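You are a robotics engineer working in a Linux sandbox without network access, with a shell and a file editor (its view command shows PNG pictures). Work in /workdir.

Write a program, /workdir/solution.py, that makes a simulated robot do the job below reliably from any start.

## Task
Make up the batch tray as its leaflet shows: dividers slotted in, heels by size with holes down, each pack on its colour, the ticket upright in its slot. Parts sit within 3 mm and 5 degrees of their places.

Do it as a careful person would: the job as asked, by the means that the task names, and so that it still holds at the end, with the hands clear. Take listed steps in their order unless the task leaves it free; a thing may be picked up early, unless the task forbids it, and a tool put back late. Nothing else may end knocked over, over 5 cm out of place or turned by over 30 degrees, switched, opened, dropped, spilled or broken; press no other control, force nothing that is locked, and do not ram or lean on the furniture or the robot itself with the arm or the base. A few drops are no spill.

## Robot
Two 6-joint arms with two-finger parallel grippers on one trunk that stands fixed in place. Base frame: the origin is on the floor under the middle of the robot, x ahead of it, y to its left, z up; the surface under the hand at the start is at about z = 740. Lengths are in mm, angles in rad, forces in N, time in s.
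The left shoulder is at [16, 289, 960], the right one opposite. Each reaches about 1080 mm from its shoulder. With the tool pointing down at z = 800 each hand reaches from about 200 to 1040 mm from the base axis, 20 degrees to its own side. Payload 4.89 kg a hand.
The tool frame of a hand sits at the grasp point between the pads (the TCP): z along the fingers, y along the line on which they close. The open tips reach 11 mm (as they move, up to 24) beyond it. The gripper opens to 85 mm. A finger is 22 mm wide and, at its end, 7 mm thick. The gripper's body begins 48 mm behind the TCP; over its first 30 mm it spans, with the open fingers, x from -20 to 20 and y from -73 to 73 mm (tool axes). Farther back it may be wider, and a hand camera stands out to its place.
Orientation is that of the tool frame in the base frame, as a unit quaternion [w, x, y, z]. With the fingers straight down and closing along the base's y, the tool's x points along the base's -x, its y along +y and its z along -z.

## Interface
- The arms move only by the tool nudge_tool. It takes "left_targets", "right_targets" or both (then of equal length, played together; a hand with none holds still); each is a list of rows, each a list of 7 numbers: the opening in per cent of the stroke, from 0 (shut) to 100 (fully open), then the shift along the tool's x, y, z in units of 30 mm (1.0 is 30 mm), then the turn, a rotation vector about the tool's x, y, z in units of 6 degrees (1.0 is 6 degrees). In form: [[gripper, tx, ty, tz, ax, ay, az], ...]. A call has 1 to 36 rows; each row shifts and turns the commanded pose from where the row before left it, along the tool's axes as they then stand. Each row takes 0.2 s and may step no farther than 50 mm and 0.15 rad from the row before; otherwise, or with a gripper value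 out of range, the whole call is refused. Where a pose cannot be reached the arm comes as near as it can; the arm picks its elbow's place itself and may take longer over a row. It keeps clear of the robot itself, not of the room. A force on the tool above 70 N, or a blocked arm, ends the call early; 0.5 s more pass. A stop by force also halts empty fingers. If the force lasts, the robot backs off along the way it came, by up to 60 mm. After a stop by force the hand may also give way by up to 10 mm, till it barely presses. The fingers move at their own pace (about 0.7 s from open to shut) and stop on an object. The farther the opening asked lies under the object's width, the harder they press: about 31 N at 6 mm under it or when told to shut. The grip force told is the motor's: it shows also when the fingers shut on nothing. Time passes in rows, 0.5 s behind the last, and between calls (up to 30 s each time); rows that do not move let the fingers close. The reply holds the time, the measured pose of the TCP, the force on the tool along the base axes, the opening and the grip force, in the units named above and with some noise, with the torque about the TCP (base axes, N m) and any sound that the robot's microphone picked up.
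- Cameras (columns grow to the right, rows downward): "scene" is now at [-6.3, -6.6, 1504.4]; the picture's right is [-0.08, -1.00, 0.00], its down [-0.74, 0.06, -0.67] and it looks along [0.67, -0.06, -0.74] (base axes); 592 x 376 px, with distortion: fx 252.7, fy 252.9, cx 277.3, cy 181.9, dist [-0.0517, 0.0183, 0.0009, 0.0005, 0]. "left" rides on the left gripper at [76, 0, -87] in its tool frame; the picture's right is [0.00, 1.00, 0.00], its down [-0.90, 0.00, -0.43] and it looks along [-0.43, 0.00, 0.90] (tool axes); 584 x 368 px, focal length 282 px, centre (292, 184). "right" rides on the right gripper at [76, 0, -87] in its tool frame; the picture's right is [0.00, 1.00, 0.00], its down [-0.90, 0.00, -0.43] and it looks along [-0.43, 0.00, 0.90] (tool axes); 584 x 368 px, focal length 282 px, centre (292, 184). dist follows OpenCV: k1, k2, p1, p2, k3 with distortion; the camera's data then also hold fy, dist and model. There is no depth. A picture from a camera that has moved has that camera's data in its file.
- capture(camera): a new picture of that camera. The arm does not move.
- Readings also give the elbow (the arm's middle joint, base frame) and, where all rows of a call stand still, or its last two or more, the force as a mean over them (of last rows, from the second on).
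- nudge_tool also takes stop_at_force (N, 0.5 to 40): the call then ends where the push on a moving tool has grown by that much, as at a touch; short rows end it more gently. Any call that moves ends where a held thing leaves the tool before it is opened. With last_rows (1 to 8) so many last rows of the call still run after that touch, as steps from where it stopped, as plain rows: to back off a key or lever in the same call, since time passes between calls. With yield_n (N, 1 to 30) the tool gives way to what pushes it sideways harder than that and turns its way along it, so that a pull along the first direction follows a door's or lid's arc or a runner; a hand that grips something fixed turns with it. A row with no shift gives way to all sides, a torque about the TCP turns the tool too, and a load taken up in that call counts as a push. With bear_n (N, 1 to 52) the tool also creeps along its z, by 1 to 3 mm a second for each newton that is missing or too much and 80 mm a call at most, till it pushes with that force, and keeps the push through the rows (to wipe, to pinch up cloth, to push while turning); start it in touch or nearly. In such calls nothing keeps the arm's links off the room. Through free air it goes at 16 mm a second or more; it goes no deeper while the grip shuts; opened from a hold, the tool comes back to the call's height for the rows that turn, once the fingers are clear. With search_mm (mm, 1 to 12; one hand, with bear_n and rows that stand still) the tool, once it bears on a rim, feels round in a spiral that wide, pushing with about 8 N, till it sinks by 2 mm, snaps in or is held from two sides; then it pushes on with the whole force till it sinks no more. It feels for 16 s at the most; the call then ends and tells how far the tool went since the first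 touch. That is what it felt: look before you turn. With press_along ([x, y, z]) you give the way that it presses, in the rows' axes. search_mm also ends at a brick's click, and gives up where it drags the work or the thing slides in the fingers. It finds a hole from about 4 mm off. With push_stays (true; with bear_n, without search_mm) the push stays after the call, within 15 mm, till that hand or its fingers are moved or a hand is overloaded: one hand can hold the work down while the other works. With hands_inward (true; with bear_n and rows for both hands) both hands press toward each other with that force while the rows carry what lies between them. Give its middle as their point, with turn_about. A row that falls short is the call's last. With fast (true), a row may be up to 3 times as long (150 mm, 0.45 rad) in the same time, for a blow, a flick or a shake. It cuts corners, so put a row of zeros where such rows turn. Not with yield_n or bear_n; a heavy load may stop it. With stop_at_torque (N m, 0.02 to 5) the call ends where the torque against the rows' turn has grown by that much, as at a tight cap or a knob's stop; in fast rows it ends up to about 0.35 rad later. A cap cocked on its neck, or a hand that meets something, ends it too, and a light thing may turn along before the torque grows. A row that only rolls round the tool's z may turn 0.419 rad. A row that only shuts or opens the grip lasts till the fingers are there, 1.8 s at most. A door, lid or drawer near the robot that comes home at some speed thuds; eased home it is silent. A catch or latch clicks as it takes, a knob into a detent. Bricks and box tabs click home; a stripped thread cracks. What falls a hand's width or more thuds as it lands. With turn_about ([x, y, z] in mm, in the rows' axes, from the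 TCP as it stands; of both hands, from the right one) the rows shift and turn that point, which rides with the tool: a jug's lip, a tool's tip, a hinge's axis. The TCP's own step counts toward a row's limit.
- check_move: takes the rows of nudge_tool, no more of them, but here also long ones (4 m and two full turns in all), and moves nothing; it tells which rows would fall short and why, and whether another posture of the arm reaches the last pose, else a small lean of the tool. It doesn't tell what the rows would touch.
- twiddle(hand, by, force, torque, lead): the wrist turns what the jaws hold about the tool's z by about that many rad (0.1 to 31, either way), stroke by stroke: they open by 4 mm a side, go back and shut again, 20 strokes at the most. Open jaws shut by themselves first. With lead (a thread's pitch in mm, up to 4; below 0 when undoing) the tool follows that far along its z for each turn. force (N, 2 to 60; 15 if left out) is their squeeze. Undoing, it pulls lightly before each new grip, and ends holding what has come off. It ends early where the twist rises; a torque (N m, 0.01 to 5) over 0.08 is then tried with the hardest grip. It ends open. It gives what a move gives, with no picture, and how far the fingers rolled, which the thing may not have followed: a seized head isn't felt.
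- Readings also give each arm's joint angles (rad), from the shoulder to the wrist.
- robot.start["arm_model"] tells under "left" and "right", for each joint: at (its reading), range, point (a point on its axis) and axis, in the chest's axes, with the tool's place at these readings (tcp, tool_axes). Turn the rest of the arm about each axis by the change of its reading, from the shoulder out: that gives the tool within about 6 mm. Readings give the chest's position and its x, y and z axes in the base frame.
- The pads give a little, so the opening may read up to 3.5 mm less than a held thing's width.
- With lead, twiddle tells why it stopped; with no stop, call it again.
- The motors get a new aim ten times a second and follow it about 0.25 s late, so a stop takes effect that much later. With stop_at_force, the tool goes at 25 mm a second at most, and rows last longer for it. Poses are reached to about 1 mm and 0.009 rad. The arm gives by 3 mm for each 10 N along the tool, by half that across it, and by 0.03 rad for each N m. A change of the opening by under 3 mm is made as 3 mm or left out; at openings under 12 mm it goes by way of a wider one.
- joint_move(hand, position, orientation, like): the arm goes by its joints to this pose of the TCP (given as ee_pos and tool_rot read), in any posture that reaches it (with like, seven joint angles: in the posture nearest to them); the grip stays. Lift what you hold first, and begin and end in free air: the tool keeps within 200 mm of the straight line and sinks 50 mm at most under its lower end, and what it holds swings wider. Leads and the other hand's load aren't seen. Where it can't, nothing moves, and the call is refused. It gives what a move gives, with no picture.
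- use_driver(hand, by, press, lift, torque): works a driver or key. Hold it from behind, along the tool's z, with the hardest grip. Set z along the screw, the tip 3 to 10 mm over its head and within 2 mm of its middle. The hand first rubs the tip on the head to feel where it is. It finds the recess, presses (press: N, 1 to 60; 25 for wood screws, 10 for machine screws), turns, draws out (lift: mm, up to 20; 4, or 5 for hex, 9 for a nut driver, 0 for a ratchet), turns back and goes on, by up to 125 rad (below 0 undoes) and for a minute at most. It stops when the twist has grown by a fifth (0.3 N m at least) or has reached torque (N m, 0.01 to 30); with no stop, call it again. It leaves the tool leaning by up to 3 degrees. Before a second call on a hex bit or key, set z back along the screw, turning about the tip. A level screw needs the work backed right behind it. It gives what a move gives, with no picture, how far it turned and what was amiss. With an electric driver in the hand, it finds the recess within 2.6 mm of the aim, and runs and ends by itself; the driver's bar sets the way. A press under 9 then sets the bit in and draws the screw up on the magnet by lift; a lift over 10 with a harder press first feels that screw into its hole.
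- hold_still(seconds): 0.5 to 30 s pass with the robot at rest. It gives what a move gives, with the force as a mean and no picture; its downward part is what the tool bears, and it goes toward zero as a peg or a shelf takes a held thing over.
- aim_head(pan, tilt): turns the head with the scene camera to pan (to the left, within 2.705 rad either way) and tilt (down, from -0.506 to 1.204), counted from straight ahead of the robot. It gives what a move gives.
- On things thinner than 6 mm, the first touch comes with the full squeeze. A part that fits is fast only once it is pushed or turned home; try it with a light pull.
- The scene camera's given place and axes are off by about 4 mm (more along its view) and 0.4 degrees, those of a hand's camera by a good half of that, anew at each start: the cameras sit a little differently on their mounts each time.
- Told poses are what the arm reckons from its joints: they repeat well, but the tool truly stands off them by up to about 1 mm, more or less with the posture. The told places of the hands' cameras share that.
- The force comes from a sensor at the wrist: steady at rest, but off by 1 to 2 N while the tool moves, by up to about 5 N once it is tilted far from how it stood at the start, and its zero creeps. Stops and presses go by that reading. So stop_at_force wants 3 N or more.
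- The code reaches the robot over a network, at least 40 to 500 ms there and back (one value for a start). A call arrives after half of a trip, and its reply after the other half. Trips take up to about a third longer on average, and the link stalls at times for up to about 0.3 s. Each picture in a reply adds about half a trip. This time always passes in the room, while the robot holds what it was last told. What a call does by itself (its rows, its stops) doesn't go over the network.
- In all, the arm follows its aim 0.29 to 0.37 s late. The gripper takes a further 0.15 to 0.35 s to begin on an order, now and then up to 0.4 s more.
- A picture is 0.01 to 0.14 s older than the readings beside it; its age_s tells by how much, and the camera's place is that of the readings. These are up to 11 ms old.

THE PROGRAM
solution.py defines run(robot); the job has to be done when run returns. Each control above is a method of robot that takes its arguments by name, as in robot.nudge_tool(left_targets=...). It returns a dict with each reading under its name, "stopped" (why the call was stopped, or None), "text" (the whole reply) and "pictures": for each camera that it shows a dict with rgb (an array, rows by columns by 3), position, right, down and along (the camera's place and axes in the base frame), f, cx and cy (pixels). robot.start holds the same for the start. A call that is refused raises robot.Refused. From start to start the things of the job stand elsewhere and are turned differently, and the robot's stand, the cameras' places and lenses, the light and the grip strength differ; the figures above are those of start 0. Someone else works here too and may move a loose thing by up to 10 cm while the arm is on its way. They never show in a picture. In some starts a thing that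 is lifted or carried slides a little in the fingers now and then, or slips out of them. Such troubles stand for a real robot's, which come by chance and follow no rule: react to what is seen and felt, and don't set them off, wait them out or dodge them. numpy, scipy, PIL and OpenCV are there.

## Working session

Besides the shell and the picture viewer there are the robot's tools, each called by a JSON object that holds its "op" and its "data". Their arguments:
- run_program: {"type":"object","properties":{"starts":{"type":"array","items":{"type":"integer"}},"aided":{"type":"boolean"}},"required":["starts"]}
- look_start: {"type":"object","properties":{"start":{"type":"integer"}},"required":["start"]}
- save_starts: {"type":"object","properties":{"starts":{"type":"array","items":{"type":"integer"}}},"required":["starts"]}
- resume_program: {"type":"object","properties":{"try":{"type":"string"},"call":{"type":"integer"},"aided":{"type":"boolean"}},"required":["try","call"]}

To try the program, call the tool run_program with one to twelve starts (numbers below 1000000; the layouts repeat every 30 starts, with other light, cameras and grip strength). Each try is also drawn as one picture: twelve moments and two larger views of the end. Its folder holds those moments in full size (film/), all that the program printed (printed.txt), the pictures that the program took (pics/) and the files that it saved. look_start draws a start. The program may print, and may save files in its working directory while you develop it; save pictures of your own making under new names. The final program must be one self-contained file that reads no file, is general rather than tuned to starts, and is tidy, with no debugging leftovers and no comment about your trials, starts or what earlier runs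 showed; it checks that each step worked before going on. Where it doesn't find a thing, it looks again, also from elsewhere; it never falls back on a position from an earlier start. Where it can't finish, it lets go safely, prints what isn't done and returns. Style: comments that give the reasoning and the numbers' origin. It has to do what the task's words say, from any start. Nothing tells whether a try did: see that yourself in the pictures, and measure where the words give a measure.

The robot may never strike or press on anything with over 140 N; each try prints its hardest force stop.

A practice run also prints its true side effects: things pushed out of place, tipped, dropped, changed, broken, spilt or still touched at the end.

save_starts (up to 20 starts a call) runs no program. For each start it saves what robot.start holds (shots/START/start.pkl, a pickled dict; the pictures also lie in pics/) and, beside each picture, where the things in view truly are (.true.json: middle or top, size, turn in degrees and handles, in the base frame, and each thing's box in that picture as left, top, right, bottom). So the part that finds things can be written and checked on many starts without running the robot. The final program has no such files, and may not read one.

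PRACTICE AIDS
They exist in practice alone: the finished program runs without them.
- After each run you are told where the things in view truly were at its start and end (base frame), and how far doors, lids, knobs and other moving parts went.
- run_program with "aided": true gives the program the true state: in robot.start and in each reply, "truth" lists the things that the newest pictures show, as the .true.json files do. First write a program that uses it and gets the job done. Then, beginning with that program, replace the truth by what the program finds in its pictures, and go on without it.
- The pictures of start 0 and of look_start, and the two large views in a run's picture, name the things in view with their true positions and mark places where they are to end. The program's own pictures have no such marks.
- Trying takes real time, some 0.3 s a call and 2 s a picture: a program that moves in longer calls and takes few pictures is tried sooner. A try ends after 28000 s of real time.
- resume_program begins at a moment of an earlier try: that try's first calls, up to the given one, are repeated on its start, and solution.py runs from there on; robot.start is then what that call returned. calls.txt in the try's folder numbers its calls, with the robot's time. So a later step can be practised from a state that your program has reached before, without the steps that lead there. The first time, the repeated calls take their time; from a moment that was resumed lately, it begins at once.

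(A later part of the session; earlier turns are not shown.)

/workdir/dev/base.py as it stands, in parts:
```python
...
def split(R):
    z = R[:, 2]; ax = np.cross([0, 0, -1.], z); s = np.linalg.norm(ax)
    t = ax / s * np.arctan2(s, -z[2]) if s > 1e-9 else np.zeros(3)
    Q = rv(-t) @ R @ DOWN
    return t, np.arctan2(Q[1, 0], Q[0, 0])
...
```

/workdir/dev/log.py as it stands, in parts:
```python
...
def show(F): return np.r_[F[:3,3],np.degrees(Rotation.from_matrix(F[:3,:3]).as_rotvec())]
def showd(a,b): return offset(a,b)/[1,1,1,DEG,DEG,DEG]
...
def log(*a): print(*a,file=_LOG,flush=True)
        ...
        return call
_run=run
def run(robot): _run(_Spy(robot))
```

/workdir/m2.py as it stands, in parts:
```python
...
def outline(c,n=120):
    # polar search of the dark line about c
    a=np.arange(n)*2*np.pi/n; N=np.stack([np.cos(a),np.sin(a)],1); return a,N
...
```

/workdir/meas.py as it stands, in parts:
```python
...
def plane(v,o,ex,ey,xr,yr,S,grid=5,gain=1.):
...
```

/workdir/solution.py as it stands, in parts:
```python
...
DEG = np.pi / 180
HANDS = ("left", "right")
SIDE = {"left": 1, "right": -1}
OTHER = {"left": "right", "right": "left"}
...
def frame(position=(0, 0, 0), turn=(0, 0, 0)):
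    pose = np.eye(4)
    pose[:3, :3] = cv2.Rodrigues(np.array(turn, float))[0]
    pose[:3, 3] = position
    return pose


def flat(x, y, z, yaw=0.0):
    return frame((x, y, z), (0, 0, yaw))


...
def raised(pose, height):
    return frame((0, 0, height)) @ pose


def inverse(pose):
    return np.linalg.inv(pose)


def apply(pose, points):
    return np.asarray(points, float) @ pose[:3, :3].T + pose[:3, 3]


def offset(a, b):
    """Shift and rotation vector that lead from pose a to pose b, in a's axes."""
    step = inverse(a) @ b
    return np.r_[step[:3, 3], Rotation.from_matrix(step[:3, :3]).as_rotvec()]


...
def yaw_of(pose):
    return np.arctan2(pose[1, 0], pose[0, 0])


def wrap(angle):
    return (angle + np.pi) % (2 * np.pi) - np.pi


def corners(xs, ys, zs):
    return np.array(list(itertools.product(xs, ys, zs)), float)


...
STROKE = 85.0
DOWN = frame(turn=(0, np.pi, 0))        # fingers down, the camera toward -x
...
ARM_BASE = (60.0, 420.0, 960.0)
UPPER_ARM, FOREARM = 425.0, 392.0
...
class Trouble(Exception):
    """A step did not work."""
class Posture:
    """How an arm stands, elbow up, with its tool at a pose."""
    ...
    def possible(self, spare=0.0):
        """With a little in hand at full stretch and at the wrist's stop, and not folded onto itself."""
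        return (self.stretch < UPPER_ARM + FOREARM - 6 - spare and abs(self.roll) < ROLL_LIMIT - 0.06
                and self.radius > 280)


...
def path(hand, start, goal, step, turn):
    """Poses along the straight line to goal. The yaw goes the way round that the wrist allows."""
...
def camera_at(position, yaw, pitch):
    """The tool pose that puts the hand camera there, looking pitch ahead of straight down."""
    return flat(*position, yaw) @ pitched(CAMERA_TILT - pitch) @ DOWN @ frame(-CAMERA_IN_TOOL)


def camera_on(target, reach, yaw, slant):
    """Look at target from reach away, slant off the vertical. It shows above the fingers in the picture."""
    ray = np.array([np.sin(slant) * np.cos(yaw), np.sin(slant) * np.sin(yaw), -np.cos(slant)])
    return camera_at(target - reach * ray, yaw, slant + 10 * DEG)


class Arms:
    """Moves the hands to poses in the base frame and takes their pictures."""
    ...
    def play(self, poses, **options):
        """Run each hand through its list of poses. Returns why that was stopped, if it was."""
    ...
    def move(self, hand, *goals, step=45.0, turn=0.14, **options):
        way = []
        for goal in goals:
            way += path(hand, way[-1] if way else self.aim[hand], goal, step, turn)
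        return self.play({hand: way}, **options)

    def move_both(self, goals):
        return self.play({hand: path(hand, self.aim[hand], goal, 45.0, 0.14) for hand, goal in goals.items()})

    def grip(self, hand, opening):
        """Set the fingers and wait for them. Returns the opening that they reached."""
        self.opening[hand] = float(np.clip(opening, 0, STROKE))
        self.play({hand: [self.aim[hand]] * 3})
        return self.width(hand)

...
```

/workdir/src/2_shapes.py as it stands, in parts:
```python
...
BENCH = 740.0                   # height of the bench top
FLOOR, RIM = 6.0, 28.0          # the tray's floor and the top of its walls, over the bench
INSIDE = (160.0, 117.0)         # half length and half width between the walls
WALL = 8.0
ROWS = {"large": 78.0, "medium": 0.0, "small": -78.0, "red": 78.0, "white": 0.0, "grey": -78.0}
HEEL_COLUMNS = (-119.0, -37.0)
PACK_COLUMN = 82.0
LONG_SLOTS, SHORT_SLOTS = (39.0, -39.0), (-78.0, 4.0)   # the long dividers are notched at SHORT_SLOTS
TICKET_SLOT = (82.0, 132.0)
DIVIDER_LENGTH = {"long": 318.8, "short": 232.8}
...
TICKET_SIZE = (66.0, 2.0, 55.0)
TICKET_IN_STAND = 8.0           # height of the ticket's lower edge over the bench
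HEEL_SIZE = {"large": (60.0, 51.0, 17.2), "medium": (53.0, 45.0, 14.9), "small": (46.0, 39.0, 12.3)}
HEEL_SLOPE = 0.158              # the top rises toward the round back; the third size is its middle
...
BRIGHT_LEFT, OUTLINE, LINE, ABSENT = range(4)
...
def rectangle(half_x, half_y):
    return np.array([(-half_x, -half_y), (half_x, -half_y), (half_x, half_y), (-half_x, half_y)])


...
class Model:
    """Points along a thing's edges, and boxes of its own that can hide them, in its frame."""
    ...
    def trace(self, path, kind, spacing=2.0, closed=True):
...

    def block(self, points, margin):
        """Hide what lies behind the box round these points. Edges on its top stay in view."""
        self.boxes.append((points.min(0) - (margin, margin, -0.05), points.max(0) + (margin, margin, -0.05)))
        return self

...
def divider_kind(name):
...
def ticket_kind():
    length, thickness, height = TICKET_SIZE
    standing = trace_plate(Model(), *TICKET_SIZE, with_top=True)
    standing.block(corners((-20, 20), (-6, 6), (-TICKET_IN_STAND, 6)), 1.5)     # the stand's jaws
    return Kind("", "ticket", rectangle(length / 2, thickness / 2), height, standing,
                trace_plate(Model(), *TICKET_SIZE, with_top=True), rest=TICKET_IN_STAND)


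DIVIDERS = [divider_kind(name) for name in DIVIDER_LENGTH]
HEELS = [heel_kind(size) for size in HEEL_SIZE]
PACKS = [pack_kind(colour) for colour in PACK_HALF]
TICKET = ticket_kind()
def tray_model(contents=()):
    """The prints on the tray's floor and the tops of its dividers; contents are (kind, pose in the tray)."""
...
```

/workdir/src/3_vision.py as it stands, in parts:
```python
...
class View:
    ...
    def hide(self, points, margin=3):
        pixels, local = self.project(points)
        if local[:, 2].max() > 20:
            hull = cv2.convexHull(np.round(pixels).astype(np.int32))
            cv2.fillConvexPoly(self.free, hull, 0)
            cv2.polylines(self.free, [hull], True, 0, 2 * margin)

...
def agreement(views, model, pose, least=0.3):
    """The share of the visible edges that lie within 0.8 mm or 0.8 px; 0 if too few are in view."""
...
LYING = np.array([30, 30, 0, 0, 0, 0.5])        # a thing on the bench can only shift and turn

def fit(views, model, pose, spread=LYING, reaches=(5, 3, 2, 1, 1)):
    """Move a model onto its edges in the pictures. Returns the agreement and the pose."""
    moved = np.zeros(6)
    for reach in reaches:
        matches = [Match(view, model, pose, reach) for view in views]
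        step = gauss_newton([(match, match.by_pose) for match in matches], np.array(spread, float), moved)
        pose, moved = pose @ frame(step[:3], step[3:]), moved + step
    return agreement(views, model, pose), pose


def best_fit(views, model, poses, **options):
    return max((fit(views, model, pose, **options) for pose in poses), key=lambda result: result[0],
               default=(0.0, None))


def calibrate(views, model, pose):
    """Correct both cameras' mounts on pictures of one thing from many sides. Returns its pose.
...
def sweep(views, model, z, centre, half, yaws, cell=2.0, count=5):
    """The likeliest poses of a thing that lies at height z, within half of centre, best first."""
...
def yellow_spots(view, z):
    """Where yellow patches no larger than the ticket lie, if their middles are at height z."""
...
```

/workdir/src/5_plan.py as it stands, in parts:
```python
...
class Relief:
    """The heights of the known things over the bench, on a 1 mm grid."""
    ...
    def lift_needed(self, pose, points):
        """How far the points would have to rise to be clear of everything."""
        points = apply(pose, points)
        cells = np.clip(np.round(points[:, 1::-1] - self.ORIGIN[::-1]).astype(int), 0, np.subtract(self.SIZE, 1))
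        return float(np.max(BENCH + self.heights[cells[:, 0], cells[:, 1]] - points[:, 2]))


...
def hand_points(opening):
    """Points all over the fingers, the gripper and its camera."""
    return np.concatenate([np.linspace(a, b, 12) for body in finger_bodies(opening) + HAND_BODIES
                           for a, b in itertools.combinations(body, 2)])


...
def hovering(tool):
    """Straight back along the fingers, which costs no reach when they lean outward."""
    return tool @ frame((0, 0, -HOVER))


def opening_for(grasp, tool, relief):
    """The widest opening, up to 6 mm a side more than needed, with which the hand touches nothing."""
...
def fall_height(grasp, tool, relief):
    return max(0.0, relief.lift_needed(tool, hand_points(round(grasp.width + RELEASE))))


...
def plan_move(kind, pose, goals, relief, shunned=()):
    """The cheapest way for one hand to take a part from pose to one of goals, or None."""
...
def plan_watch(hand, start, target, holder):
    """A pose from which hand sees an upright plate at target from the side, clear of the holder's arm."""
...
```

```bash
cd /workdir && python3 - <<'E'
s=open('src/2_shapes.py').read()
s=s.replace('''    def block(self, points, margin):''','''    def join(self, other, pose):
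        self.points = np.r_[self.points, apply(pose, other.points)]
        self.tangents = np.r_[self.tangents, other.tangents @ pose[:3, :3].T]
        self.kinds = np.r_[self.kinds, other.kinds]
        return self

    def block(self, points, margin):''')
s=s.replace('''    standing.block(corners((-20''','''    for x in (-length / 2, length / 2):     # all that shows of its ends from straight above
        standing.trace([(x, -0.5, height), (x, 0.5, height)], OUTLINE, 0.2, closed=False)
    standing.block(corners((-20''')
s=s.replace('''TICKET_IN_STAND = 8.0           # height of the ticket's lower edge over the bench
''','''TICKET_IN_STAND, TICKET_IN_SLOT = 8.0, 6.0      # heights of its lower edge over the bench
RACK = (("short", -45.0), ("short", -15.0), ("long", 15.0), ("long", 45.0))     # across the rack
''')
s=s.replace('''DIVIDERS = [divider_kind(name) for name in DIVIDER_LENGTH]''','''DIVIDERS = {name: divider_kind(name) for name in DIVIDER_LENGTH}''')
open('src/2_shapes.py','w').write(s)
E
cat > src/6_job.py <<'E'

# -------------------------------------------------------------------------------------- job

WORK_AREA = ((750.0, 0.0), (400.0, 660.0))      # middle and half size of the bench within reach
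SURE = 0.7          # a thing's own model agrees by 0.8 to 1, one of the next size by 0.6 at most
TRAVEL = BENCH + 140.0      # an empty hand at this height is over everything on the bench
PARKED = {hand: flat(450, 520 * SIDE[hand], 1100) @ DOWN for hand in HANDS}
SWEEP_STEP = {"heel": 15 * DEG, "pack": 6 * DEG, "divider": 2 * DEG}    # 4 to 7 mm at the ends


class Part:
    def __init__(self, kind, pose):
        self.kind, self.pose = kind, pose


class Job:
    def __init__(self, robot):
        self.arms = Arms(robot)
        self.tray = None
        self.contents = []      # (kind, pose in the tray) of what has been put in
        self.loose = []         # the parts that wait on the bench
        self.vacated = []       # parts as they lay before they were taken: the bench is free there

    # ---- getting about

    def relief(self, without=None):
        relief = Relief()
        x, y = INSIDE
        relief.add(self.tray, rectangle(x, y), FLOOR)
        for way in (1, -1):
            relief.add(self.tray, rectangle(WALL / 2, y + WALL) + (way * (x + WALL / 2), 0), RIM)
            relief.add(self.tray, rectangle(x, WALL / 2) + (0, way * (y + WALL / 2)), RIM)
            for slot in SHORT_SLOTS:        # the ribs that hold the dividers' ends
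                relief.add(self.tray, rectangle(6.4, 2.7) + (slot, way * (y - 2.7)), RIM)
            for slot in LONG_SLOTS:
                relief.add(self.tray, rectangle(2.7, 6.4) + (way * (x - 2.7), slot), RIM)
        relief.add(self.tray, rectangle(38.5, 7) + TICKET_SLOT, RIM)
        for kind, pose in self.contents:
            relief.add(self.tray @ pose, kind.outline, kind.height)
        for part in self.loose:
            if part is not without:
                relief.add(part.pose, part.kind.outline, part.kind.height)
        return relief

    def overhead(self, hand, pose):
        """The pose lifted to the height for travel, and drawn in toward the arm if that is too far."""
        pose = raised(pose, max(0.0, TRAVEL - pose[2, 3]))
        inward = np.r_[np.multiply(ARM_BASE, (1, SIDE[hand], 1))[:2] - pose[:2, 3], 0]
        while Posture(hand, pose).stretch > UPPER_ARM + FOREARM - 6:
            pose = frame(0.005 * inward) @ pose
        return pose

    def travel(self, hand, goal):
        """Take an empty hand to goal, over the top of everything."""
        way = [self.overhead(hand, self.arms.aim[hand]), self.overhead(hand, goal), goal]
        if self.arms.move(hand, *way) or np.linalg.norm(self.arms.pose(hand)[:3, 3] - goal[:3, 3]) > 10:
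            raise Trouble(f"the {hand} hand did not get where it should")

    def park(self, hand):
        if np.linalg.norm(self.arms.aim[hand][:3, 3] - PARKED[hand][:3, 3]) > 10:
            self.travel(hand, PARKED[hand])

    def feel_down(self, hand, goal, force=4.0):
        """Go to goal with a stop at touch, the last 8 mm at 5 mm a second. Returns the way left."""
        left = goal[:3, 3] - self.arms.aim[hand][:3, 3]
        near = frame(-8 * left / max(np.linalg.norm(left), 8)) @ goal
        way = path(hand, self.arms.aim[hand], near, 4.0, 0.03) + path(hand, near, goal, 1.0, 0.01)
        self.arms.play({hand: way}, stop_at_force=force)
        return float(np.linalg.norm(goal[:3, 3] - self.arms.pose(hand)[:3, 3]))

    # ---- finding things

    def overview(self, shift=0.0):
        """Four pictures from 430 mm up that take in the bench; shift moves them for a second opinion."""
        views = []
        for x, pitch in ((740, 27), (560, 12)):
            goals = {hand: camera_at((x + shift / 2, (290 + shift) * SIDE[hand], 1170), 0, pitch * DEG)
                     for hand in HANDS}
            self.arms.move_both({hand: self.overhead(hand, self.arms.aim[hand]) for hand in HANDS})
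            self.arms.move_both(goals)
            views += [self.arms.view(hand) for hand in HANDS]
        return views

    def look_at(self, point, reach, yaws=(0, 40, -40, 80, -80), slant=15):
        """A picture of a point by the hand that gets there best; the other hand keeps out of the way."""
        for slant, yaw in itertools.product((slant, 30, 45), yaws):
            pose = camera_on(point, reach, yaw * DEG, slant * DEG)
            hand = min(HANDS, key=lambda hand: Posture(hand, pose).stretch)
            if Posture(hand, pose).possible():
                self.park(OTHER[hand])
                self.travel(hand, pose)
                return self.arms.view(hand)
        raise Trouble("a place to look at is out of reach")

    def find_tray(self, views, centre, half, yaws):
        model = tray_model(self.contents)
        return best_fit(views, model, sweep(views, model, BENCH, centre, half, yaws, cell=4.0, count=4),
                        reaches=(10, 8, 5, 3, 2, 1))

    def set_up(self):
        """Find the tray, correct both cameras' mounts on its prints and find the parts."""
        model = tray_model()
        for shift in (0, -70, 70):
            views = self.overview(shift)
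            _, tray = self.find_tray(views, *WORK_AREA, np.arange(0, 360, 4) * DEG)
            close = []
            for hand in ("right", "left"):
                self.park(OTHER[hand])
                # Turned and slanted differently, so that a mount's shifts and turns can be told apart.
                for yaw, slant in ((-80, 20), (0, 25), (80, 5)):
                    pose = camera_on(tray[:3, 3], 275, yaw * DEG * SIDE[hand], slant * DEG)
                    if Posture(hand, pose).possible():
                        self.travel(hand, pose)
                        close.append(self.arms.view(hand))
            tray, mounts = calibrate(views + close, model, tray)
            scores = [agreement([view], model, tray) for view in close]
            log('tray', show(tray), mounts, np.array(scores))  #DEV
            if len(scores) >= 4 and min(scores) > 0.35:
                self.tray, self.arms.mount = tray, mounts
                return self.take_stock(views)
        raise Trouble("the tray was not found")

    def sightings(self, kind, views, centre, half):
        """Where parts of a kind may lie on the bench: (agreement, pose), the best first."""
        z = BENCH + kind.rest
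        if kind is TICKET:
            spots = [spot for view in views for spot in yellow_spots(view, z + 32)
                     if np.all(np.abs(spot[:2] - centre) < half)]
            spots = {tuple(np.round(spot[:2] / 10)): spot for spot in spots}.values()
            # Its face toward the robot is taken for its front.
            found = [best_fit(views, kind.model, [flat(x, y, z, yaw * DEG) for yaw in range(-165, 0, 30)],
                              reaches=(12, 8, 5, 3, 2, 1)) for x, y, _ in spots]
        else:
            yaws = np.arange(0, 2 * np.pi, SWEEP_STEP[kind.family])
            found = [fit(views, kind.model, pose) for pose in sweep(views, kind.model, z, centre, half, yaws, count=10)]
        return sorted((result for result in found if not self.over_tray(result[1])), key=lambda result: -result[0])

    def over_tray(self, pose):
        return bool(np.all(np.abs((inverse(self.tray) @ pose)[:2, 3]) < np.add(INSIDE, WALL)))

    def take_stock(self, views):
        rack = Model()
        for name, y in RACK:
            rack.join(DIVIDERS[name].model, flat(0, y, 0))
        poses = sweep(views, rack, BENCH + DIVIDERS["long"].rest, *WORK_AREA, np.arange(0, 360, 2) * DEG, 3.0)
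        score, pose = best_fit(views, rack, poses, reaches=(8, 5, 3, 2, 1))
        log('rack', score, show(pose))  #DEV
        self.loose += [Part(DIVIDERS[name], pose @ flat(0, y, 0)) for name, y in RACK[::-1]]
        for kind in HEELS + PACKS + [TICKET]:
            for score, pose in self.sightings(kind, views, *WORK_AREA)[:2 if kind in HEELS else 1]:
                log(' ', kind, round(score, 2), show(pose)[[0, 1, 5]])  #DEV
                self.loose.append(Part(kind, pose))

    def follow_tray(self, view):
        """Check the tray's place on a picture. Returns False if it is not where it was."""
        score, tray = fit([view], tray_model(self.contents), self.tray, spread=(3, 3, 0, 0, 0, 0.003), least=0.02)
        log('  tray', round(score, 2), showd(self.tray, tray)[[0, 1, 5]])  #DEV
        if score > 0.4:
            self.tray = tray
        return score > 0.4

    # ---- taking a part

    def take(self, part, plan):
        """Grip a part and lift it. Returns the tool's pose in its frame."""
        arms, hand, grasp, kind = self.arms, plan.hand, plan.grasp, part.kind
        relief = self.relief(without=part)
        self.park(OTHER[hand])
        tool = part.pose @ grasp.take
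        arms.opening[hand] = STROKE
        self.travel(hand, hovering(tool))
        spread = (3, 30, 0, 0, 0, 0.5) if kind.family == "divider" else LYING
        score, pose = fit([arms.view(hand)], kind.model, part.pose, spread=spread, least=0.15)
        log('  look', round(score, 2), showd(part.pose, pose)[[0, 1, 5]], true_error(arms, kind, pose))  #DEV
        if score < 0.5:
            raise Trouble(f"the {kind} is not where it was")
        part.pose = pose
        tool = pose @ grasp.take
        opening = opening_for(grasp, tool, relief)
        arms.opening[hand] = opening
        arms.move(hand, hovering(tool), hovering(tool), hovering(tool), tool @ frame((0, 0, -30)))
        if self.feel_down(hand, tool) > 3:
            raise Trouble(f"the fingers met something at the {kind}")
        width = arms.grip(hand, grasp.width - 7)
        log('  grip', width, 'of', grasp.width, 'opening', opening, arms.reading[hand + '_ft_force'], showd(tool, arms.pose(hand)))  #DEV
        if not grasp.width - 4.5 < width < grasp.width + 3:
            raise Trouble(f"the fingers did not shut on the {kind}")
        self.loose.remove(part)
        self.vacated.append(Part(kind, pose))
        # Out along the part's own upright, as the ticket has to leave its stand that way.
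        out = arms.aim[hand] @ inverse(grasp.hold) @ frame((0, 0, 20)) @ grasp.hold
        self.hold_on(arms.move(hand, out, step=6.0), hand, kind, grasp)
        return grasp.hold

    def hold_on(self, stopped, hand, kind, grasp):
        if stopped or self.arms.width(hand) < max(0.8, grasp.width - 5.5):
            raise Trouble(f"the {kind} left the fingers")

    def carry(self, hand, kind, grasp, goal):
        """Carry a part to CLEAR over the tray's rim at goal, no higher than the way there asks for."""
        start, relief = self.arms.aim[hand], self.relief()
        body = apply(inverse(grasp.hold), np.concatenate(
            [np.linspace(a, b, 40) for a, b in zip(kind.body, np.roll(kind.body, 1, 0))]))
        points = np.r_[body, hand_points(round(grasp.width))]
        end = raised(goal, BENCH + RIM + CLEAR - goal[2, 3]) @ grasp.hold
        level = raised(start, end[2, 3] - start[2, 3])
        extra = max(0.0, CLEAR + max(relief.lift_needed(pose, points) for pose in path(hand, level, end, 8, 0.04)))
        way = [raised(level, extra), raised(end, extra), end]
        log('  carry extra', round(extra))  #DEV
        self.hold_on(self.arms.move(hand, *way, step=30.0, turn=0.1), hand, kind, grasp)

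    # ---- putting it in

    def set_down(self, kind, plan, place):
        """Lay a heel or pack at place, given in the tray's frame."""
        arms, hand, grasp = self.arms, plan.hand, plan.grasp
        view = arms.view(hand)
        expected = arms.pose(hand) @ inverse(grasp.hold)
        score, held = fit([view], kind.held_model, expected, spread=(5, 1, 2, 0.02, 0.05, 0.05))
        log('  held', round(score, 2), showd(expected, held), true_error(arms, kind, held))  #DEV
        view.hide(apply(held, kind.body))
        self.follow_tray(view)
        tool = self.tray @ place @ inverse(held) @ arms.pose(hand)
        fall = fall_height(grasp, tool, self.relief())
        arms.move(hand, raised(tool, arms.aim[hand][2, 3] - tool[2, 3]), step=10.0)
        left = self.feel_down(hand, raised(tool, fall))
        log('  down: fall', round(fall, 1), 'left', round(left, 1), showd(raised(tool, fall), arms.pose(hand)))  #DEV
        arms.grip(hand, grasp.width + RELEASE)
        arms.move(hand, raised(arms.aim[hand], 20), step=6.0)
        arms.opening[hand] = STROKE
        arms.move(hand, raised(arms.aim[hand], 10), hovering(tool))
        view = arms.view(hand)
        score, pose = fit([view], kind.model, self.tray @ place)
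        self.contents.append((kind, inverse(self.tray) @ pose))
        self.follow_tray(view)
        log('  lies', round(score, 2), showd(self.tray @ place, pose)[[0, 1, 5]], true_error(arms, kind, self.tray @ place))  #DEV
        self.contents[-1] = (kind, inverse(self.tray) @ pose)

    def see_plate(self, view, kind, expected):
        """Where an upright plate is that may have slid or swung in its own plane."""
        spread = (10, 0.3, 5, 0, 0.1, 0.001)
        swing = 5.0 / kind.outline[:, 0].max()
        starts = [expected @ frame((0, 0, z), (0, k * swing, 0)) for z in (0, -5, 5) for k in (0, -1, 1, -2, 2)]
        _, pose = best_fit([view], kind.held_model, starts, spread=spread, reaches=(4, 3, 2))
        return best_fit([view], kind.held_model, [pose @ frame((x, 0, 0)) for x in range(-12, 13, 4)],
                        spread=spread, reaches=(3, 2, 1, 1))

    def slot_in(self, kind, plan, place):
        arms, hand, grasp = self.arms, plan.hand, plan.grasp
        watcher = OTHER[hand]
        expected = arms.pose(hand) @ inverse(grasp.hold)
        watch = plan_watch(watcher, arms.aim[watcher], expected, Posture(hand, arms.aim[hand]))
        self.travel(watcher, watch)
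        view = arms.view(hand)
        view.hide(apply(expected, kind.body), margin=6)
        self.follow_tray(view)
        expected = arms.pose(hand) @ inverse(grasp.hold)
        score, held = self.see_plate(arms.view(watcher), kind, expected)
        log('  held', round(score, 2), showd(expected, held), true_error(arms, kind, held))  #DEV
        # The pads fix the plate's face; only what it did within that plane is taken from the picture.
        slid = offset(expected, held) * (1, 0, 1, 0, 1, 0)
        hold = inverse(frame(slid[:3], slid[3:])) @ grasp.hold
        seat = self.tray @ place
        depth = RIM - place[2, 3]
        if kind is TICKET:
            arms.move(hand, raised(seat, depth + 6) @ hold, step=6.0, turn=0.03)
        else:
            half = DIVIDER_LENGTH[kind.name] / 2

            def end_at(back, height, rise):
                return seat @ frame((half - back, 0, height), (0, rise / (2 * half), 0)) @ frame((-half, 0, 0)) @ hold

            arms.move(hand, end_at(1.5, depth + 5, 13), step=6.0, turn=0.03)
            left = self.feel_down(hand, end_at(1.5, depth - 10, 13))
            log('  end in', round(left, 1), arms.reading[hand + '_ft_force'])  #DEV
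            stopped = arms.move(hand, end_at(-1.6, depth - 10, 13), step=0.5, stop_at_force=3)
            log('  at wall', bool(stopped), showd(end_at(0, depth - 10, 13) @ inverse(hold), arms.pose(hand) @ inverse(hold)), arms.reading[hand + '_ft_force'])  #DEV
            reached = offset(end_at(0, depth - 10, 13) @ inverse(hold), arms.aim[hand] @ inverse(hold))[0]
            seat = seat @ frame((reached - 0.7, 0, 0))
            arms.move(hand, end_at(0, depth - 10, 0), step=1.0, turn=0.005, stop_at_force=8)
            log('  level', arms.reading['stopped'], arms.reading[hand + '_ft_force'], arms.reading[hand + '_ft_torque'])  #DEV
        left = self.feel_down(hand, raised(seat, -4) @ hold, force=6)
        log('  seated', round(left, 1), showd(seat, arms.pose(hand) @ inverse(hold)), arms.reading[hand + '_ft_force'])  #DEV
        arms.grip(hand, 20)
        arms.move(hand, raised(arms.aim[hand], 20), step=10.0)
        arms.move(hand, raised(arms.aim[hand], 20))
        self.contents.append((kind, place))
        view = arms.view(watcher)
        score, pose = fit([view], kind.held_model if kind is TICKET else kind.model, self.tray @ place, spread=(2, 0.3, 5, 0, 0.1, 0.001))
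        log('  stands', round(score, 2), showd(self.tray @ place, pose), true_error(arms, kind, self.tray @ place))  #DEV
        self.park(watcher)

    def bring(self, kind, places):
        """Put one part of a kind in one of places, which are given in the tray's frame."""
        options = []
        for part in self.loose:
            if part.kind is kind:
                plan = plan_move(kind, part.pose, [self.tray @ place for place in places], self.relief(without=part))
                if plan:
                    options.append((plan.price, part, plan))
        if not options:
            raise Trouble(f"no way to bring the {kind}")
        _, part, plan = options[0] if kind.family == "divider" else min(options, key=lambda option: option[0])
        place = inverse(self.tray) @ plan.goal
        log(f'{kind} t={self.arms.reading["clock"]} by {plan.hand} price {plan.price:.1f} from', show(part.pose)[[0, 1, 5]], 'to', show(place)[[0, 1, 5]])  #DEV
        self.take(part, plan)
        self.carry(plan.hand, kind, plan.grasp, plan.goal)
        if kind.family in ("divider", "ticket"):
            self.slot_in(kind, plan, place)
        else:
            self.set_down(kind, plan, place)


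def steps():
    """The leaflet's order: each part's kind and its place, with a plate's other way round as second."""
    for y in LONG_SLOTS:
        yield DIVIDERS["long"], [flat(0, y, FLOOR)]
    for x in SHORT_SLOTS:
        yield DIVIDERS["short"], [flat(x, 0, FLOOR, way * np.pi / 2) for way in (1, -1)]
    for kind, x in itertools.product(HEELS, HEEL_COLUMNS):
        yield kind, [flat(x, ROWS[kind.name], FLOOR)]
    for kind in PACKS:
        yield kind, [flat(PACK_COLUMN, ROWS[kind.name], FLOOR)]
    yield TICKET, [flat(*TICKET_SLOT, TICKET_IN_SLOT, yaw) for yaw in (0, np.pi)]


def run(robot):
    job = Job(robot)
    job.set_up()
    for kind, places in steps():
        try:
            job.bring(kind, places)
        except Trouble as trouble:
            print(trouble)
            log('TROUBLE', trouble)  #DEV
            break
    for hand in HANDS:
        job.park(hand)
    job.look_at(job.tray[:3, 3], 300)  #DEV
E
python3 - <<'E'
s=open('/workdir/src/3_vision.py').read()
s=s.replace("def fit(views, model, pose, spread=LYING, reaches=(5, 3, 2, 1, 1)):","def fit(views, model, pose, spread=LYING, reaches=(5, 3, 2, 1, 1), least=0.3):").replace("    return agreement(views, model, pose), pose","    return agreement(views, model, pose, least), pose")
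open('/workdir/src/3_vision.py','w').write(s)
s=open('/workdir/dev/log.py').read()
s=s.replace("_run=run",'''def true_error(arms,kind,pose):
    T=arms.robot.truth
    if not T: return ''
    c=pose@frame((0,0,kind.height/2))
    L=[t for t in T if all(w in t['name'] for w in str(kind).split()) and 'stand' not in t['name']]
    if not L: return 'TRUE unseen'
    t=min(L,key=lambda t:np.linalg.norm(c[:3,3]-t['centre']))
    d=c[:3,:3].T@(t['centre']-c[:3,3])
    return 'TRUE-est %s yaw %.1f tilt %s'%(np.round(d,1),wrap(t['yaw']*DEG-yaw_of(c))/DEG,t['tilt'])
_run=run''')
open('/workdir/dev/log.py','w').write(s)
E
cat > build.sh <<'E'
#!/bin/bash
# dev build by default; "final" strips the development lines
cd /workdir
if [ "$1" = final ]; then cat src/[1-9]*.py | grep -v '#DEV$' > solution.py; else cat src/[1-9]*.py dev/log.py > solution.py; fi
python3 -m py_compile solution.py && wc -l solution.py
E
chmod +x build.sh; ./build.sh; python3 -m pyflakes solution.py 2>&1 | head
```

```text
1219 solution.py
python3.13: No module named pyflakes
```

{"op": "run_program", "data": {"starts": [30], "aided": true}}

```text
start 30: the program ran to its end; ended at 559 s after 254 calls; force stops 0; side effects: none; picture: runs/010_start30/film.png
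truly, at the start (base frame, mm): wooden batch tray middle [651.0, -49.0, 754.0], turned -91.0 degrees; small bare heel middle [510.0, -474.0, 748.0], turned -98.0 degrees; small bare heel middle [734.0, 363.0, 748.0], turned 123.0 degrees; banded pack of grey covers middle [558.0, -315.0, 751.0], turned -101.0 degrees; medium bare heel middle [517.0, 378.0, 749.0], turned 51.0 degrees; medium bare heel middle [597.0, -457.0, 749.0], turned 116.0 degrees; banded pack of white covers middle [850.0, -297.0, 751.0], turned -16.0 degrees; large bare heel middle [702.0, -458.0, 751.0], turned 8.0 degrees; large bare heel middle [601.0, 346.0, 751.0], turned 88.0 degrees; banded pack of red covers middle [707.0, -313.0, 751.0], turned -106.0 degrees; long divider middle [690.0, 260.0, 757.0], turned -12.0 degrees; short divider middle [678.0, 201.0, 757.0], turned -12.0 degrees; long divider middle [684.0, 230.0, 757.0], turned -12.0 degrees; short divider middle [671.0, 172.0, 757.0], turned -12.0 degrees; yellow batch ticket middle [825.0, 22.0, 775.0], turned -95.0 degrees; divider rack middle [681.0, 216.0, 747.0], turned -102.0 degrees
truly, at the end (base frame, mm): wooden batch tray middle [645.0, -19.0, 754.0], turned -93.0 degrees; small bare heel middle [569.0, 74.0, 754.0], turned -111.0 degrees; small bare heel middle [574.0, -26.0, 767.0], turned -125.0 degrees; banded pack of grey covers middle [564.0, -129.0, 770.0], turned -90.0 degrees; medium bare heel middle [639.0, 102.0, 766.0], turned -82.0 degrees; medium bare heel middle [643.0, -13.0, 763.0], turned -85.0 degrees; banded pack of white covers middle [642.0, -129.0, 770.0], turned -91.0 degrees; large bare heel middle [716.0, 10.0, 757.0], turned -94.0 degrees; large bare heel middle [721.0, 93.0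, 757.0], turned -90.0 degrees; banded pack of red covers middle [711.0, -108.0, 760.0], turned -99.0 degrees; long divider middle [673.0, -15.0, 759.0], turned -89.0 degrees; short divider middle [635.0, 54.0, 770.0], turned 14.0 degrees; long divider middle [600.0, -18.0, 757.0], turned -93.0 degrees; short divider middle [638.0, 16.0, 773.0], turned 18.0 degrees; yellow batch ticket middle [775.0, -128.0, 767.0], turned -91.0 degrees; ticket stand middle [825.0, 22.0, 751.0], turned -95.0 degrees
```

```bash
cd /workdir && cat runs/010_start30/log.txt | grep -v picture | cut -c1-190 | head -90
```

```text
tray [643.26 -47.94 740.    -0.    -0.   -90.82] {'left': array([-1.3 ,  0.28, -0.62, -0.  , -0.  , -0.  ]), 'right': array([-3.3 , -2.37, -1.98, -0.  , -0.01, -0.  ])} [0.9  0.93 0.85 0.95 
rack 0.8880486631813541 [679.61 216.55 746.     0.     0.   -12.41]
  large heel 0.99 [599.25 346.47  87.72]
  large heel 0.95 [ 701.66 -457.51    8.09]
  medium heel 0.99 [ 596.95 -457.07  115.88]
  medium heel 0.97 [516.1  379.01  51.44]
  small heel 0.99 [ 509.33 -473.67  -97.47]
  small heel 0.98 [732.56 363.68 123.61]
  red pack 0.93 [ 706.7 -311.8 -106.1]
  white pack 0.94 [ 848.8  -296.43  -16.44]
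  grey pack 0.91 [ 557.97 -314.86 -101.25]
  ticket 0.84 [824.85  22.58 -95.35]
long divider t=43.1 by left price 4.6 from [689.28 260.5  -12.41] to [ 0. 39. -0.]
  look 0.72 [-0.44 -0.2   0.06] TRUE-est [ 1.3 -0.1  0. ] yaw 0.4 tilt 0
  grip 4.0 of 4.0 opening 22 [0.4, 0.2, 0.3] [ 0.38 -0.05  0.09 -0.11  0.01 -0.06]
  carry extra 0
  tray 0.98 [-0.08  0.28  0.04]
  held 0.63 [11.11  0.12  1.02  0.    0.32  0.01] TRUE-est [-9.   0.9 -0.6] yaw -0.4 tilt 0
  end in 0.4 [0.0, -0.3, 0.7]
  at wall False [ 1.25 -0.59  0.25  0.14  0.1   0.13] [0.2, 0.4, 0.3]
  level None [-0.5, -1.3, 2.0] [0.15, -0.05, 0.0]
  #37 t=89.9 stopped: stopped in row 3 (left hand): the force on the tool changed by as much as was asked; the commanded pose now lies on the row's line, as far along as the tool got []
  seated 16.7 [-0.64  0.14 12.56 -0.24  0.24 -0.2 ] [-0.6, -0.4, 1.5]
  stands 0.16 [ 0.    0.    1.26  0.   -0.01 -0.  ] TRUE-est [-9.4  0.3 11. ] yaw -0.2 tilt 4
long divider t=97.9 by left price 4.4 from [682.83 231.2  -12.41] to [  0. -39.   0.]
  look 0.7 [-0.41 -0.03  0.01] TRUE-est [1.6 0.1 0. ] yaw 0.4 tilt 0
  grip 4.0 of 4.0 opening 22 [0.3, 0.0, 0.9] [ 0.02  0.06  0.59 -0.22  0.14 -0.01]
  carry extra 0
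  tray 0.86 [ 0.68 -0.03  0.03]
  held 0.79 [ 1.07 -0.04 -0.27 -0.    0.11  0.03] TRUE-est [0.4 1.  1.1] yaw -0.2 tilt 0
  end in 0.9 [-0.1, -0.1, 0.3]
  #55 t=127.1 stopped: stopped in row 7 (left hand): the force on the tool changed by as much as was asked; the commanded pose now lies on the row's line, as far along as the tool got []
  at wall True [ 0.72  0.68  0.18  0.31  0.04 -0.22] [0.0, 0.9, 0.6]
  level None [0.6, 0.1, 0.4] [-0.02, 0.02, -0.05]
  #57 t=133.4 stopped: stopped in row 12 (left hand): the force on the tool changed by as much as was asked; the commanded pose now lies on the row's line, as far along as the tool got []
  seated 3.4 [-0.04 -0.68 -0.64 -0.24  0.02  0.1 ] [0.1, -0.6, 1.7]
  stands 0.42 [ 0.18 -0.06 -0.31 -0.    0.01  0.  ] TRUE-est [-0.   0.5  0. ] yaw -0.3 tilt 0
short divider t=141.7 by left price 4.0 from [676.38 201.9  -12.41] to [-78.  -0.  90.]
  look 0.99 [0.1  0.07 0.01] TRUE-est [ 1.7 -0.6  0. ] yaw 0.4 tilt 0
  grip 4.0 of 4.0 opening 22 [-0.7, 0.2, 1.4] [ 0.51  0.04 -0.01  0.2  -0.25 -0.11]
  carry extra 0
  tray 0.93 [-0.13 -0.77 -0.05]
  held 0.67 [1.56 0.38 2.4  0.   0.13 0.  ] TRUE-est [-0.2 -0.8 -2. ] yaw -0.2 tilt 1
  #74 t=166.8 stopped: stopped in row 7 (left hand): the force on the tool changed by as much as was asked; the commanded pose now lies on the row's line, as far along as the tool got []
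  end in 6.4 [-0.2, 0.0, 1.6]
  #75 t=168.7 stopped: stopped in row 5 (left hand): the force on the tool changed by as much as was asked; the commanded pose now lies on the row's line, as far along as the tool got []
  at wall True [-1.79 -0.24  6.28  0.32  0.14 -0.  ] [0.3, 0.2, 1.2]
  #76 t=171.2 stopped: stopped in row 8 (left hand): the force on the tool changed by as much as was asked; the commanded pose now lies on the row's line, as far along as the tool got []
  level stopped in row 8 (left hand): the force on the tool changed by as much as was asked; the commanded pose now lies on the row's line, as far along as the tool got [0.5, 0.2, 1.2] [-0.0
  #77 t=172.6 stopped: stopped in row 3 (left hand): the force on the tool changed by as much as was asked; the commanded pose now lies on the row's line, as far along as the tool got []
  seated 27.1 [ 1.28 -0.26 22.98  0.11  1.28 -0.01] [0.2, -0.1, 1.6]
  stands 0.28 [-0.01  0.   -0.51 -0.    1.66 -0.  ] TRUE-est [-0.8 -1.6 21. ] yaw -0.2 tilt 4
short divider t=182.2 by left price 4.2 from [669.93 172.6  -12.41] to [ 4.  0. 90.]
  look 0.98 [-0.34 -0.03  0.05] TRUE-est [ 1.5 -0.3  0. ] yaw 0.4 tilt 0
  grip 4.0 of 4.0 opening 22 [-0.6, 0.0, 0.8] [-0.17  0.6   0.09 -0.13 -0.1   0.15]
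  carry extra 0
  tray 0.86 [ 0.03 -0.19 -0.01]
  held 0.66 [ 1.14  0.19  2.06 -0.    0.22 -0.  ] TRUE-est [-0.  -0.1 -1.8] yaw -0.1 tilt 0
  end in 1.2 [0.0, 0.1, 1.3]
  #95 t=210.2 stopped: stopped in row 7 (left hand): the force on the tool changed by as much as was asked; the commanded pose now lies on the row's line, as far along as the tool got []
  at wall True [ 1.67 -0.3   0.45 -0.14  0.11  0.11] [-0.2, -0.1, 1.0]
  level None [0.5, 0.4, 6.3] [0.04, -0.17, 0.02]
  #97 t=215.0 stopped: stopped in row 3 (left hand): the force on the tool changed by as much as was asked; the commanded pose now lies on the row's line, as far along as the tool got []
  seated 16.6 [ 0.47 -0.5  12.57  0.12 -0.12  0.11] [0.8, -0.4, 1.5]
  stands 0.17 [ 1.63  0.01 -0.21 -0.    1.82 -0.  ] TRUE-est [ 1.5 -0.5 12. ] yaw -0.2 tilt 6
large heel t=224.5 by left price 9.5 from [599.25 346.47  87.72] to [-119.   78.    0.]
  look 0.99 [-1.14  0.58 -0.18] TRUE-est [ 0.8 -2.4  0. ] yaw 0.5 tilt 0
  grip 50.7 of 51.0 opening 69 [0.1, -0.1, 1.2] [-0.41 -0.68 -0.23 -0.08  0.08  0.05]
  carry extra 0
  held 0.59 [-1.77  1.74  2.84  2.59  0.81  0.33] TRUE-est [ 2.2 -0.9 -2.7] yaw -0.7 tilt 0
  tray 0.54 [0.59 0.63 0.13]
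  down: fall 11.9 left 0.2 [-0.02 -0.1   0.13 -0.17  0.14 -0.03]
  tray 0.48 [-0.13 -0.08 -0.03]
  lies 0.99 [ 2.77 -0.15  2.92] TRUE-est [3.1 0.5 0. ] yaw 2.7 tilt 0
large heel t=257.2 by right price 9.8 from [ 701.66 -457.51    8.09] to [-37.  78.   0.]
  look 0.99 [ 0.1   0.51 -0.06] TRUE-est [ 0.2 -1.   0. ] yaw -0.0 tilt 0
  grip 50.7 of 51.0 opening 69 [0.1, -0.5, 0.9] [ 0.75 -0.19 -0.03 -0.    0.    0.24]
  carry extra 0
  held 0.76 [-2.19  0.29  3.06 -1.61  3.35 -0.14] TRUE-est [ 2.7 -0.1 -2.2] yaw 0.7 tilt 0
  tray 0.5 [-1.75 -0.99  0.17]
  down: fall 8.9 left 1.2 [ 0.8  -0.31 -0.86 -0.03 -0.21  0.01]
  tray 0.54 [-0.05  0.18 -0.06]
  lies 0.71 [ 3.44 -1.1   0.2 ] TRUE-est [4.1 0.4 0. ] yaw -1.4 tilt 0
medium heel t=292.0 by left price 11.1 from [516.1  379.01  51.44] to [-119.    0.    0.]
  look 0.99 [-0.73 -0.13  0.16] TRUE-est [ 0.5 -1.2 -0.5] yaw -0.6 tilt 0
  grip 44.8 of 45.0 opening 63 [-0.2, -0.5, 0.9] [-0.52 -0.61 -0.42 -0.    0.    0.06]
  carry extra 0
  held 0.72 [ 0.39  0.83 -1.19  1.12 -2.78  0.47] TRUE-est [ 0.1 -0.2  0.5] yaw -0.8 tilt 0
  tray 0.65 [0.12 0.98 0.11]
  #142 t=320.2 stopped: stopped in row 6 (left hand): the force on the tool changed by as much as was asked; the commanded pose now lies on the row's line, as far along as the tool got []
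```

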